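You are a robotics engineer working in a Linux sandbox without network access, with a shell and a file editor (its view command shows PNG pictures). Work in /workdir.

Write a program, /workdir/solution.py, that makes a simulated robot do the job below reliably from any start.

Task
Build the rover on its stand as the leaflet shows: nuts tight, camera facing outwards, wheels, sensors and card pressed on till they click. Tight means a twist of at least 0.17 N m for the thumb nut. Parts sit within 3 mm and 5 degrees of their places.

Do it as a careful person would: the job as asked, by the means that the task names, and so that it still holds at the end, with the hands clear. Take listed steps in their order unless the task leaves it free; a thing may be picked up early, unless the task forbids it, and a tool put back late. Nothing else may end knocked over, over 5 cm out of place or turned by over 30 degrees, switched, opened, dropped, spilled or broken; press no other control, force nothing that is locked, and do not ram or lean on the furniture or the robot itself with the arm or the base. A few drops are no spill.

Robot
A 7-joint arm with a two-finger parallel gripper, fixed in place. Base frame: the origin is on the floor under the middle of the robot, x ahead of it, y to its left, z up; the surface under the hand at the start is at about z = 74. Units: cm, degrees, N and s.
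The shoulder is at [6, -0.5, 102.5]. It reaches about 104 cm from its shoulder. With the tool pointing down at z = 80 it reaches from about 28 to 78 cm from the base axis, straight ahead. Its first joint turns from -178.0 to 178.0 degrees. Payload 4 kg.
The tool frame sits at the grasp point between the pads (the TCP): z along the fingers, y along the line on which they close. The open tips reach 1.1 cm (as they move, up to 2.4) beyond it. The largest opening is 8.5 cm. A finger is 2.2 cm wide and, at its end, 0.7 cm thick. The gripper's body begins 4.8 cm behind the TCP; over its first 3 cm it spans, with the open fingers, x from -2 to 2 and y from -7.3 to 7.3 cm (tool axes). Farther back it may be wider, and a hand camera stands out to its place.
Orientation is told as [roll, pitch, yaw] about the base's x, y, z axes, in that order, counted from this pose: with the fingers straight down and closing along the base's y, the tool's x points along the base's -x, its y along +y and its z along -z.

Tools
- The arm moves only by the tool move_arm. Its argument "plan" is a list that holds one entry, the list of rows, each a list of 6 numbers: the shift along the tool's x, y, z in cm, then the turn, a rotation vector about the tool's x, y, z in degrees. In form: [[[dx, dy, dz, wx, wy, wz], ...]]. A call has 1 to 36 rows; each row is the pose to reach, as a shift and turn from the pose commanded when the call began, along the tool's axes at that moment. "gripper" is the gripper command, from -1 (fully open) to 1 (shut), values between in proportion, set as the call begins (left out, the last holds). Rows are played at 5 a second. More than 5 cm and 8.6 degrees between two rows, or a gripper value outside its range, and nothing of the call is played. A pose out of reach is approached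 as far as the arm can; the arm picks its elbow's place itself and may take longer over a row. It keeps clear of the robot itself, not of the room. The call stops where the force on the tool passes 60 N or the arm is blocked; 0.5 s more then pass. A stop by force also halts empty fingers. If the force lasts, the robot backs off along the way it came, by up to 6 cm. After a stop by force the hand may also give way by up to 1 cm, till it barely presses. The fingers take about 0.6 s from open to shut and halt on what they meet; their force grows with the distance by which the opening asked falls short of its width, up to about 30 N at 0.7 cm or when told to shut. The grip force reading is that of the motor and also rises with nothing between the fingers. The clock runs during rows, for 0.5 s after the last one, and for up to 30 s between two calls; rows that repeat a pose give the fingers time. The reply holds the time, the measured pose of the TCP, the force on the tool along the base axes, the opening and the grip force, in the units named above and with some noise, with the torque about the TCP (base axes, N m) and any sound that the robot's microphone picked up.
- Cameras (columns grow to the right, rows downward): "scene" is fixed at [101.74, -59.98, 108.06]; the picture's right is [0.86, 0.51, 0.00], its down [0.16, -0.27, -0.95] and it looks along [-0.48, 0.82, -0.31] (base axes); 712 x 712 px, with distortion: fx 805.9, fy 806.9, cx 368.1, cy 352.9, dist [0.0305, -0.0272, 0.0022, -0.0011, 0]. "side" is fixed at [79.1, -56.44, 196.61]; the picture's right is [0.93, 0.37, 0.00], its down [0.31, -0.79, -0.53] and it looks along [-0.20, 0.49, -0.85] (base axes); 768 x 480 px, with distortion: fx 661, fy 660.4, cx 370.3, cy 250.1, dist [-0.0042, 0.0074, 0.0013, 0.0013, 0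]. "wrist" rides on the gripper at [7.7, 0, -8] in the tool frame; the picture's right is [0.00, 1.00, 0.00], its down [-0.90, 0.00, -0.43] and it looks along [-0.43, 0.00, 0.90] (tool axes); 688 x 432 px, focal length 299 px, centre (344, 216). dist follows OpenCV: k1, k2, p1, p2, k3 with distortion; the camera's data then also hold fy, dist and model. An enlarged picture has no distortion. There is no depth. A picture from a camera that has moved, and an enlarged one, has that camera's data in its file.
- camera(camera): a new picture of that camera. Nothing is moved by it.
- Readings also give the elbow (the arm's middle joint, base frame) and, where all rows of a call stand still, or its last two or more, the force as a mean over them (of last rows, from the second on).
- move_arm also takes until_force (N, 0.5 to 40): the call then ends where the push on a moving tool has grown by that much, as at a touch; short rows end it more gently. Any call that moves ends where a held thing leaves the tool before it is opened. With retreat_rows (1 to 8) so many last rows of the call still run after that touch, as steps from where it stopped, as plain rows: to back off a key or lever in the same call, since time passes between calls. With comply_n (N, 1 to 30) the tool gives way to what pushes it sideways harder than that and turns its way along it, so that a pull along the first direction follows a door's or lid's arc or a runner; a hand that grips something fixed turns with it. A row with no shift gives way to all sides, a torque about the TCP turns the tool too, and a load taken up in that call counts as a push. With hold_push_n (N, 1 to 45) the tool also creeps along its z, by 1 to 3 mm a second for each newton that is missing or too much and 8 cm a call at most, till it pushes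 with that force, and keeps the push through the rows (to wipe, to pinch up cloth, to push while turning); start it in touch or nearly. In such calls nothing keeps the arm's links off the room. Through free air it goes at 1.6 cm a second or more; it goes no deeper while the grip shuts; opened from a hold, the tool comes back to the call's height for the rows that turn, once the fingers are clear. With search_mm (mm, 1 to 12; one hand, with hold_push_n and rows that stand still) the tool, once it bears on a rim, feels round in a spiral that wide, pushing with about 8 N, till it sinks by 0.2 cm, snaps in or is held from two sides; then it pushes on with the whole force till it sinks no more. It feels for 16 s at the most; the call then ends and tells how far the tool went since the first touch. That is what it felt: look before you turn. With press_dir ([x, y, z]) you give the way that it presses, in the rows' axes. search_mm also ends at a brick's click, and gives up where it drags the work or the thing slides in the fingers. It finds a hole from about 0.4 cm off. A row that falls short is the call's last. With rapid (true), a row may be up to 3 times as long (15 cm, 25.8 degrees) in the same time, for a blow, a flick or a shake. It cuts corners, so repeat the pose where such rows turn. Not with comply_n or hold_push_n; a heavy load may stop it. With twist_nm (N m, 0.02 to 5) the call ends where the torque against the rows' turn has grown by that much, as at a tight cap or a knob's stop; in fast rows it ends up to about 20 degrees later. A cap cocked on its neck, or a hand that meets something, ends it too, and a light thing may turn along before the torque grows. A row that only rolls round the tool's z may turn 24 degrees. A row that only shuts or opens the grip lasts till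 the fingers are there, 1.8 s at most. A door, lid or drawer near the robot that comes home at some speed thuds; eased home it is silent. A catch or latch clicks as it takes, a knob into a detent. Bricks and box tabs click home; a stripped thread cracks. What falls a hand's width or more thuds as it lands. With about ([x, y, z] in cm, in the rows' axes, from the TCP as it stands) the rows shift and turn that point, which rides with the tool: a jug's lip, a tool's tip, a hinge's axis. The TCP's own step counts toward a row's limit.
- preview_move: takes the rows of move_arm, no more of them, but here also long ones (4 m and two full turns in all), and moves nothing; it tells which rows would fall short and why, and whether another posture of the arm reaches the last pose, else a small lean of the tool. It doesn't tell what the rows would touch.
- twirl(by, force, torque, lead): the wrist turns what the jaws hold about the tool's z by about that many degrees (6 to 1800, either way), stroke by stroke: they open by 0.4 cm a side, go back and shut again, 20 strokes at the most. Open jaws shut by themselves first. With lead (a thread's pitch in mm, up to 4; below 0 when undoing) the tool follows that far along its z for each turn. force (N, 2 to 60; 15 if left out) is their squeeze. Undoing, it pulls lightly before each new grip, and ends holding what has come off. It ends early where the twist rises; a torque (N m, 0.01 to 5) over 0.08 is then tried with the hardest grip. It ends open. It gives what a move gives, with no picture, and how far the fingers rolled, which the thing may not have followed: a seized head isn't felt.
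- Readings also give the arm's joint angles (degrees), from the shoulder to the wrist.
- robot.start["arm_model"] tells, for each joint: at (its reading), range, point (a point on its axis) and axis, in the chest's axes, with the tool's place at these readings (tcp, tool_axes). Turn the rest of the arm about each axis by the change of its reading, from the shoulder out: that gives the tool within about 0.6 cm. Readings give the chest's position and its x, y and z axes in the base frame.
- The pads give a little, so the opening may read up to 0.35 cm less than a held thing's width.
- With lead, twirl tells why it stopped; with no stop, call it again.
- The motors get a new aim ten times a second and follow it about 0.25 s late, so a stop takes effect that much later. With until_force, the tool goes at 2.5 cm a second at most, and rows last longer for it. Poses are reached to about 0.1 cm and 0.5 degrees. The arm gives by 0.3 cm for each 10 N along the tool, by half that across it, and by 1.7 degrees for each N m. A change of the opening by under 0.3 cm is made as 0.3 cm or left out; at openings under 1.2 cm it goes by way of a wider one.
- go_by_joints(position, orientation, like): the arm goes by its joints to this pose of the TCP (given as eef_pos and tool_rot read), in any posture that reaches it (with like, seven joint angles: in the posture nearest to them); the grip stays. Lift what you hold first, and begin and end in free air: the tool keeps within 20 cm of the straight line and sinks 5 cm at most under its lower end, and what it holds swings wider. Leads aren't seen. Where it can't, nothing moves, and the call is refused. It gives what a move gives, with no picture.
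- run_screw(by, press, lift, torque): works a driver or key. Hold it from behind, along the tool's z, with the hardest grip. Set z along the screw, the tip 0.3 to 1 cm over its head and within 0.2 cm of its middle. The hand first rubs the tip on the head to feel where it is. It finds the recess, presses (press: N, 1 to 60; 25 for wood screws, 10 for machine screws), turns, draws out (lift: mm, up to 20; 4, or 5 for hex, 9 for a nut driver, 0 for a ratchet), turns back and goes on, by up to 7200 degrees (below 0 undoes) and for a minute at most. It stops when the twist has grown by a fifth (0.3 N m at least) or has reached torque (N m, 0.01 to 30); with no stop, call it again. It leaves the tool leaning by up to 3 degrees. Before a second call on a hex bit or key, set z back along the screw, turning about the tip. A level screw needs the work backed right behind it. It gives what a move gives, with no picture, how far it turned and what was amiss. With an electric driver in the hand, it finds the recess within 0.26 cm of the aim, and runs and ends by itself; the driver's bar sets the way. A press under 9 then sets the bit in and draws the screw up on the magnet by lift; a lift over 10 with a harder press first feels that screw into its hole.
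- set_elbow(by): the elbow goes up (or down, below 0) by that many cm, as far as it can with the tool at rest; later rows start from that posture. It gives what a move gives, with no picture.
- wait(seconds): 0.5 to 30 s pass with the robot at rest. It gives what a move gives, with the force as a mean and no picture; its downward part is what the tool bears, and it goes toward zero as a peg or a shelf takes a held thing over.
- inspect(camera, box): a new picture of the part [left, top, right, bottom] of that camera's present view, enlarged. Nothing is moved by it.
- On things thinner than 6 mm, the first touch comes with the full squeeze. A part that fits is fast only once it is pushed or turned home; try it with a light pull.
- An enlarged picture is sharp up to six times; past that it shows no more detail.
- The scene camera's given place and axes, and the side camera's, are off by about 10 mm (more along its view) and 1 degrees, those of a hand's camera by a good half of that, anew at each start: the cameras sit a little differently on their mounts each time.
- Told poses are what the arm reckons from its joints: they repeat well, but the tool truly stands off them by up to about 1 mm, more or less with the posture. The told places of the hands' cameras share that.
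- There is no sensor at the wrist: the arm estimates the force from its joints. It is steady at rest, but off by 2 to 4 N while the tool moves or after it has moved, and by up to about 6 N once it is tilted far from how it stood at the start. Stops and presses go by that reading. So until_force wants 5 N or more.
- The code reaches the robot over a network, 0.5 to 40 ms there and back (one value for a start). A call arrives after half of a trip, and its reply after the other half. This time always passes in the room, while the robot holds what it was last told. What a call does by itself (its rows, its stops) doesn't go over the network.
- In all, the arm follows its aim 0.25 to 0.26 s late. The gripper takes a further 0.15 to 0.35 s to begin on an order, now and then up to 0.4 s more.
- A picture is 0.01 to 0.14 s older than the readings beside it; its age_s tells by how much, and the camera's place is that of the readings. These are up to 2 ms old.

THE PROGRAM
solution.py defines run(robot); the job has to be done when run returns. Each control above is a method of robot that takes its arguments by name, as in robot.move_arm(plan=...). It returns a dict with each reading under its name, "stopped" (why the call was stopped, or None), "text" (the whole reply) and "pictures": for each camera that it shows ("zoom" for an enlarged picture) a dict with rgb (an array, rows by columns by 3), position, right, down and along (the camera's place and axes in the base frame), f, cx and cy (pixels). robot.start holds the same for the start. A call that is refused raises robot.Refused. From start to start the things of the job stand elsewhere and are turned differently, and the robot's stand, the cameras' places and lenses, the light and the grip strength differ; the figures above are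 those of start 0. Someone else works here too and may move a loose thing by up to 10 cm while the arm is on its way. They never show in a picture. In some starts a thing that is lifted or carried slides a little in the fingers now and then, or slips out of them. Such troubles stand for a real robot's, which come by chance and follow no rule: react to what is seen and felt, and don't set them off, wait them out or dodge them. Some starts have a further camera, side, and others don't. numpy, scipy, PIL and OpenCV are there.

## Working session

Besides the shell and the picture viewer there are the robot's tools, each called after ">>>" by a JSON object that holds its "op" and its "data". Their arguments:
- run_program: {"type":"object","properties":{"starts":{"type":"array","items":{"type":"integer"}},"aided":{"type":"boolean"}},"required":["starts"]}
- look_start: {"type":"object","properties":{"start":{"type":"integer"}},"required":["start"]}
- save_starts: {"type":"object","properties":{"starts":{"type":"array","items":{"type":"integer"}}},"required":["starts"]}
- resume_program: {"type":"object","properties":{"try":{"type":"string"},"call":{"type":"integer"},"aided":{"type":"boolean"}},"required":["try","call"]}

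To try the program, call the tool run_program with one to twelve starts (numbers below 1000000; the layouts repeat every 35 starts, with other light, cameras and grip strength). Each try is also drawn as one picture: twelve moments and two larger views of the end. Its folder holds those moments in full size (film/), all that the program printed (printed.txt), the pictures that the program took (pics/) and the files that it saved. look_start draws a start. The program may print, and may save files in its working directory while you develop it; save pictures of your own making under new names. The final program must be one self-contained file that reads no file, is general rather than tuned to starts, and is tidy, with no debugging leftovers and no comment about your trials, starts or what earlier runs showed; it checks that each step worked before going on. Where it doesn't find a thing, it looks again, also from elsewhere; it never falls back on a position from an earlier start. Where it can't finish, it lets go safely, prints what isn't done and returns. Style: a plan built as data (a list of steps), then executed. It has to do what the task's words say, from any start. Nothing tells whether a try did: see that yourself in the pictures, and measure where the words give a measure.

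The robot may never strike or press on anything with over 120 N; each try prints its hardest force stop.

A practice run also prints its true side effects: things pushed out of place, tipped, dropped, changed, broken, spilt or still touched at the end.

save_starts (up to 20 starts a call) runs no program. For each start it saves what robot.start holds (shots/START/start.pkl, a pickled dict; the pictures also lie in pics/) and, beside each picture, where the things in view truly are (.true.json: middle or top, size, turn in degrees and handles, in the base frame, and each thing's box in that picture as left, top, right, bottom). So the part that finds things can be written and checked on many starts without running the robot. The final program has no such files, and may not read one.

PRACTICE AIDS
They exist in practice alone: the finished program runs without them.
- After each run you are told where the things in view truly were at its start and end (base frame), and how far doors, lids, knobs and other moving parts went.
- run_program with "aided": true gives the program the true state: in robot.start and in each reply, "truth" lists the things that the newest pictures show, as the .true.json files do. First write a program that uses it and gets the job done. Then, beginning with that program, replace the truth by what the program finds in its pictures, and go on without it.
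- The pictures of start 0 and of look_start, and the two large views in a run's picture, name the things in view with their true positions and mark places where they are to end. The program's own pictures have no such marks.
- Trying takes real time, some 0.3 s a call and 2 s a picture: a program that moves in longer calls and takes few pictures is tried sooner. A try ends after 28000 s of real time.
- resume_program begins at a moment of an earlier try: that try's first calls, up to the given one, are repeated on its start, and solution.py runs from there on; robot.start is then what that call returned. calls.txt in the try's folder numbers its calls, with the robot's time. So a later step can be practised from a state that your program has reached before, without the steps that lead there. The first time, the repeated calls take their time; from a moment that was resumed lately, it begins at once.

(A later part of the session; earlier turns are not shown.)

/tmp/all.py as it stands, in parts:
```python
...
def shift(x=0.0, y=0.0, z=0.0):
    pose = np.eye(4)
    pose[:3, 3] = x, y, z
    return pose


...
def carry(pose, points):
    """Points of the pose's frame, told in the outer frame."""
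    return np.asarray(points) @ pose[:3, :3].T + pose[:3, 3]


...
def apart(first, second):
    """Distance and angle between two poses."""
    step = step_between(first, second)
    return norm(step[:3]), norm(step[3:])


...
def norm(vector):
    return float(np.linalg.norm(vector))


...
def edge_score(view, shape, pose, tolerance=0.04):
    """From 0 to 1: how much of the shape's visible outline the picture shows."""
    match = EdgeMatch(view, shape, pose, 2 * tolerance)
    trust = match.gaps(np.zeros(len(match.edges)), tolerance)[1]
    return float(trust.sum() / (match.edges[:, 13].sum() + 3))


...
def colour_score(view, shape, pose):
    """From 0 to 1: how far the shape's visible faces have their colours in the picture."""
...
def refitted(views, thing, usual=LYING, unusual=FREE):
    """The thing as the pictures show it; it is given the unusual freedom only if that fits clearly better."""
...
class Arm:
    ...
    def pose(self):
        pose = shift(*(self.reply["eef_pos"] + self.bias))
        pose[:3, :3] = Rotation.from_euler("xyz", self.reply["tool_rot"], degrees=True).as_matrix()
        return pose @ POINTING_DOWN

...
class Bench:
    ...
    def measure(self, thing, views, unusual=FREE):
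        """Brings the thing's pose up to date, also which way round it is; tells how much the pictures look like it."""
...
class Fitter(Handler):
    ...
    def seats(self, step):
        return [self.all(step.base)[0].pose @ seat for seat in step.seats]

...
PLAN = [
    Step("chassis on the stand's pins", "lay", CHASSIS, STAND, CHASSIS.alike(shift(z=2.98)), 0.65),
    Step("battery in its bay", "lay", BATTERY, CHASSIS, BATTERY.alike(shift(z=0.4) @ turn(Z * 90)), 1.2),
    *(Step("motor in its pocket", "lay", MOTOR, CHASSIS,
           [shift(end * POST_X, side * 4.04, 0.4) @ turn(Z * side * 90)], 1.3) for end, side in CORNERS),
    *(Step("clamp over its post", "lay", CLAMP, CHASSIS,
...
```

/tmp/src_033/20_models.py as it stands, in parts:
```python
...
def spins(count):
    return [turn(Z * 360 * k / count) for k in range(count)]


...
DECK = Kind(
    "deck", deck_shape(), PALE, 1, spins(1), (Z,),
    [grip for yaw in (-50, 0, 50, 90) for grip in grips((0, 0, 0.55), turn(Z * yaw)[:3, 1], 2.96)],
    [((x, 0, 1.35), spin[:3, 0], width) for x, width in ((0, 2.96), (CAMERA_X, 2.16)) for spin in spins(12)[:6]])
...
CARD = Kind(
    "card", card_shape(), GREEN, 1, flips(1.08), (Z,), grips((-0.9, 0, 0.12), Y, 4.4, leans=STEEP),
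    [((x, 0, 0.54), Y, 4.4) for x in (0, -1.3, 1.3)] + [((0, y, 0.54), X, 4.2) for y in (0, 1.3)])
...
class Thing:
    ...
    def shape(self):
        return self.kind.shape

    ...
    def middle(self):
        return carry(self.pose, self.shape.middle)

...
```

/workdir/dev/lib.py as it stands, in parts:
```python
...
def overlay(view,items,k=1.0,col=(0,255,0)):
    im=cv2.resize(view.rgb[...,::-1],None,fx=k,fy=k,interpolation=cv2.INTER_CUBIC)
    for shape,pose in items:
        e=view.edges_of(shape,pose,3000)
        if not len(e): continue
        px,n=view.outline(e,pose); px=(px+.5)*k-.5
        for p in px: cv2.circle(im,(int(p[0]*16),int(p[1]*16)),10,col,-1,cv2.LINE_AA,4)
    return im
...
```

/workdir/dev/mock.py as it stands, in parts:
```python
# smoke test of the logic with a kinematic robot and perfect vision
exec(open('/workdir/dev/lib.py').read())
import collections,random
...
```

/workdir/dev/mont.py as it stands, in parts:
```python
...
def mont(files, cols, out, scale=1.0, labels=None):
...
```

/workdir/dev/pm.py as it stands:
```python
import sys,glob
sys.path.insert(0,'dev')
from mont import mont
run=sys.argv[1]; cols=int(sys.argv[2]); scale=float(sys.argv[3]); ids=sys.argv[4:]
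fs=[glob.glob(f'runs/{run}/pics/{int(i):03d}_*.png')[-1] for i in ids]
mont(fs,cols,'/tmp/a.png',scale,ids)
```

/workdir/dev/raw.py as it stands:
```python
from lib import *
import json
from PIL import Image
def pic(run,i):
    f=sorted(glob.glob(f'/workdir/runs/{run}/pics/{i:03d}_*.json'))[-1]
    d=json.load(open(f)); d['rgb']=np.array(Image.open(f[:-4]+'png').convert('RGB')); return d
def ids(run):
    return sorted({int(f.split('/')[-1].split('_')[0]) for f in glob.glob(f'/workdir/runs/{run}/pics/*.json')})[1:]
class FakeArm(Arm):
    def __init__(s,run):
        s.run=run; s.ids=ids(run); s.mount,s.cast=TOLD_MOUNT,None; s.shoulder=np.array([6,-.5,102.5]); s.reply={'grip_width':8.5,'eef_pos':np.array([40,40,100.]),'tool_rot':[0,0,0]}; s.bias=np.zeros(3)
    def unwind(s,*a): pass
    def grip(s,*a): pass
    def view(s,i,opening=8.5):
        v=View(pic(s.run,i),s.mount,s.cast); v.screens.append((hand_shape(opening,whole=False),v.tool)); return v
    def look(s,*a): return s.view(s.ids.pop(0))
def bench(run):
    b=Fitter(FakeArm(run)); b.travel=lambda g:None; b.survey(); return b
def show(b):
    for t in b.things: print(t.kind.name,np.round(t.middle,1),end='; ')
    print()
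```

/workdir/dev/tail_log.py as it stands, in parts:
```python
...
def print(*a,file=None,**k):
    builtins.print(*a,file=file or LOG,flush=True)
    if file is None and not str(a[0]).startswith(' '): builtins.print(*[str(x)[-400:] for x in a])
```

View /tmp/a.png

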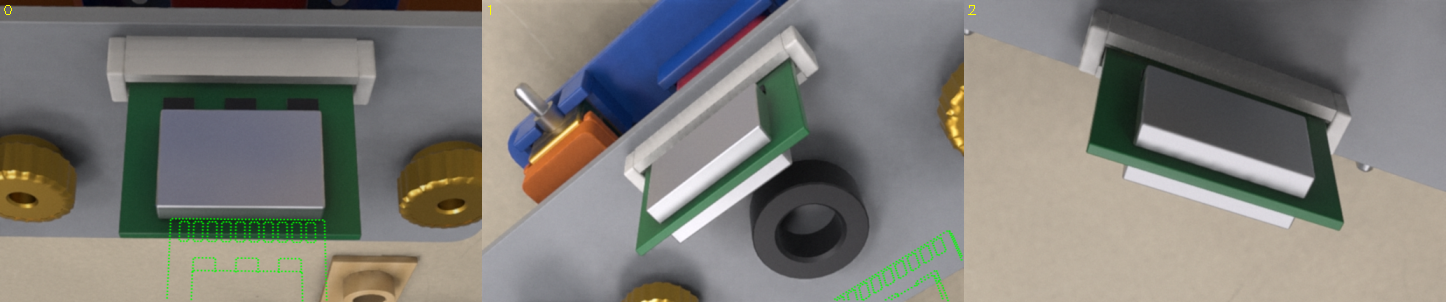

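```bash
cd /workdir && cat > /tmp/r11.py <<'E'
import sys; sys.path.insert(0,'/workdir/dev')
from raw import *
b=bench('033_start35000')
d=Thing(DECK,b.seats(PLAN[0])[0]@shift(z=5.2))
d=min((Thing(DECK,d.pose@s) for s in spins(2)),key=lambda t:norm(t.middle[:2]-(45.5,21.5))); print(b.measure(d,[b.arm.view(572,3),b.arm.view(600,4.4)],None),d.middle)
ims=[]
for seat in PLAN[14].seats:
  for ii in ([608],[608,610],[608,610,612],[775]):
    vs=[b.arm.view(i,5.3) for i in ii]
    for v in vs: v.screens.append((d.shape,d.pose))
    t=Thing(CARD,d.pose@seat); s=b.measure(t,vs)
    print(ii,round(s,2),t.middle-carry(d.pose@seat,CARD.shape.middle),round(apart(t.pose,d.pose@seat)[1],1),[(round(edge_score(v,t.shape,t.pose),2),round(colour_score(v,t.shape,t.pose),2)) for v in vs],round(refitted(vs,Thing(CARD,d.pose@seat))[1],2))
    if len(ii)==3: ims+=[overlay(v,[(t.shape,t.pose)]) for v in vs]
mont(ims[:3],3,'/tmp/a.png',.7)
E
python /tmp/r11.py; sed -n '/^def card_shape/,/^$/p' src/20_models.py; grep -n "^CARD = " -A5 src/20_models.py; python dev/pm.py 033_start63008 4 0.5 721 725 735 744 >/dev/null; cp /tmp/a.png /tmp/c.png;  python /tmp/r11.py >/dev/null
```

```text
0.3159997381483102 [45.512 21.39  83.127]
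[608] 0.77 [-0.031  0.119 -0.126] 2.3 [(0.88, 0.88)] 0.77
[608, 610] 0.69 [-0.02   0.099 -0.161] 1.1 [(0.85, 0.87), (0.66, 0.97)] 0.69
[608, 610, 612] 0.65 [-0.032  0.03  -0.161] 1.8 [(0.6, 0.82), (0.74, 0.96), (0.82, 0.91)] 0.65
[775] 0.64 [-0.118  0.046  0.   ] 0.2 [(0.7, 0.93)] 0.64
[608] 0.75 [-0.033  0.122 -0.132] 1.8 [(0.88, 0.86)] 0.75
[608, 610] 0.68 [-0.021  0.101 -0.162] 1.2 [(0.86, 0.87), (0.67, 0.93)] 0.68
[608, 610, 612] 0.65 [-0.039  0.035 -0.159] 1.8 [(0.59, 0.85), (0.72, 0.92), (0.84, 0.93)] 0.65
[775] 0.69 [-0.365  0.061  1.075] 167.5 [(0.73, 0.97)] 0.64
def card_shape():
    """It lies on one of its two shields, with the contacts towards x."""
    shape = Shape(0.1).prism(oblong(2.1, 2.2), 0.43, 0.65, GREEN)
    shield = between(-1.8, 0.3, -1.5, 1.5)
    shape.prism(shield, 0.65, 1.07, STEEL, weights=(0.3, 0.3, 1)).prism(shield, 0, 0.43, STEEL, weights=(1, 0.3, 0.3))
    for level, facing in ((0.65, 1), (0.43, -1)):
        for y in np.linspace(-1.8, 1.8, 10):
            shape.mark(oblong(0.31, 0.13, 1.7, y), level, facing=facing, weight=0.3)
        for y in (-1.2, 0, 1.2):
            shape.mark(oblong(0.23, 0.31, 0.63, y), level + 0.04 * facing, facing=facing, weight=0.3)
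    contacts = [(1.7, y, 0.54 + 0.11 * side, 0, 0, side, YELLOW) for y in np.linspace(-1.8, 1.8, 10) for side in BOTH]
    shape.faces = np.vstack([shape.faces[shape.faces[:, 0] < 1.3], contacts])
    return shape

311:CARD = Kind(
312-    "card", card_shape(), GREEN, 1, flips(1.08), (Z,), grips((-0.9, 0, 0.12), Y, 4.4, leans=STEEP),
313-    [((x, 0, 0.54), Y, 4.4) for x in (0, -1.3, 1.3)] + [((0, y, 0.54), X, 4.2) for y in (0, 1.3)])
314-WHEEL = Kind(
315-    "wheel", wheel_shape(), YELLOW, 4, spins(24), (Z, -Z, X),
316-    grips((0, 0, 0.2), Y, 5.6, leans=STEEP) + grips((0, 0, 1.6), Y, 5.6, Z, STEEP)
```

View /tmp/a.png

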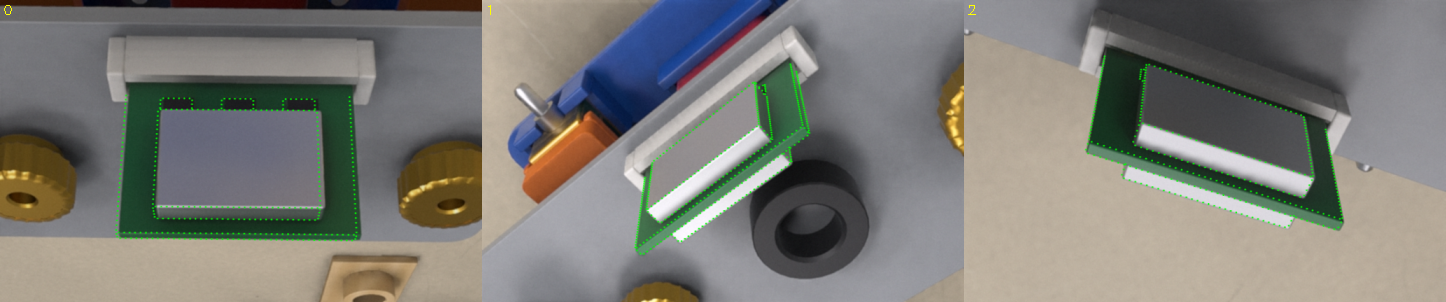

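```bash
cd /workdir && cmp solution.py runs/033_start112023/solution.py && echo identical; head -32 solution.py; grep -n -i "trial\|earlier\|debug\|todo\|truth\|pickle\|open(\|imwrite\|start [0-9]" solution.py; grep -n "print(" solution.py; cat runs/033_*/printed.txt | grep -c "left the tool"; grep -l "left the tool" runs/033_*/printed.txt | wc -l
```

```text
identical
"""Builds the rover of the leaflet on its stand.

Parts are found by fitting solid models to pictures of the hand camera, which is
first calibrated against the stand. PLAN, at the end, lists the leaflet's steps.
Lengths are in cm and angles in degrees; a pose is a 4 x 4 matrix.
"""
import contextlib
import copy
import functools
import itertools
from dataclasses import dataclass, field

import cv2
import numpy as np
from scipy.spatial.transform import Rotation

X, Y, Z = np.eye(3)


# ---------------------------------------------------------------- poses

def shift(x=0.0, y=0.0, z=0.0):
    pose = np.eye(4)
    pose[:3, 3] = x, y, z
    return pose


def turn(vector):
    """The turn by a rotation vector."""
    pose = np.eye(4)
    pose[:3, :3] = cv2.Rodrigues(np.radians(np.asarray(vector, float)))[0]
    return pose
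1907:            print(f"{step.title}: it has clicked, but can't be made out there")
1927:                print(f"{title}: {trouble}")
1942:                print(f"The {thing.kind.name} may have left its place.")
1975:    print("Not done: " + "; ".join(step.title for step in to_do) if to_do else "The rover is built.")
10
7
```

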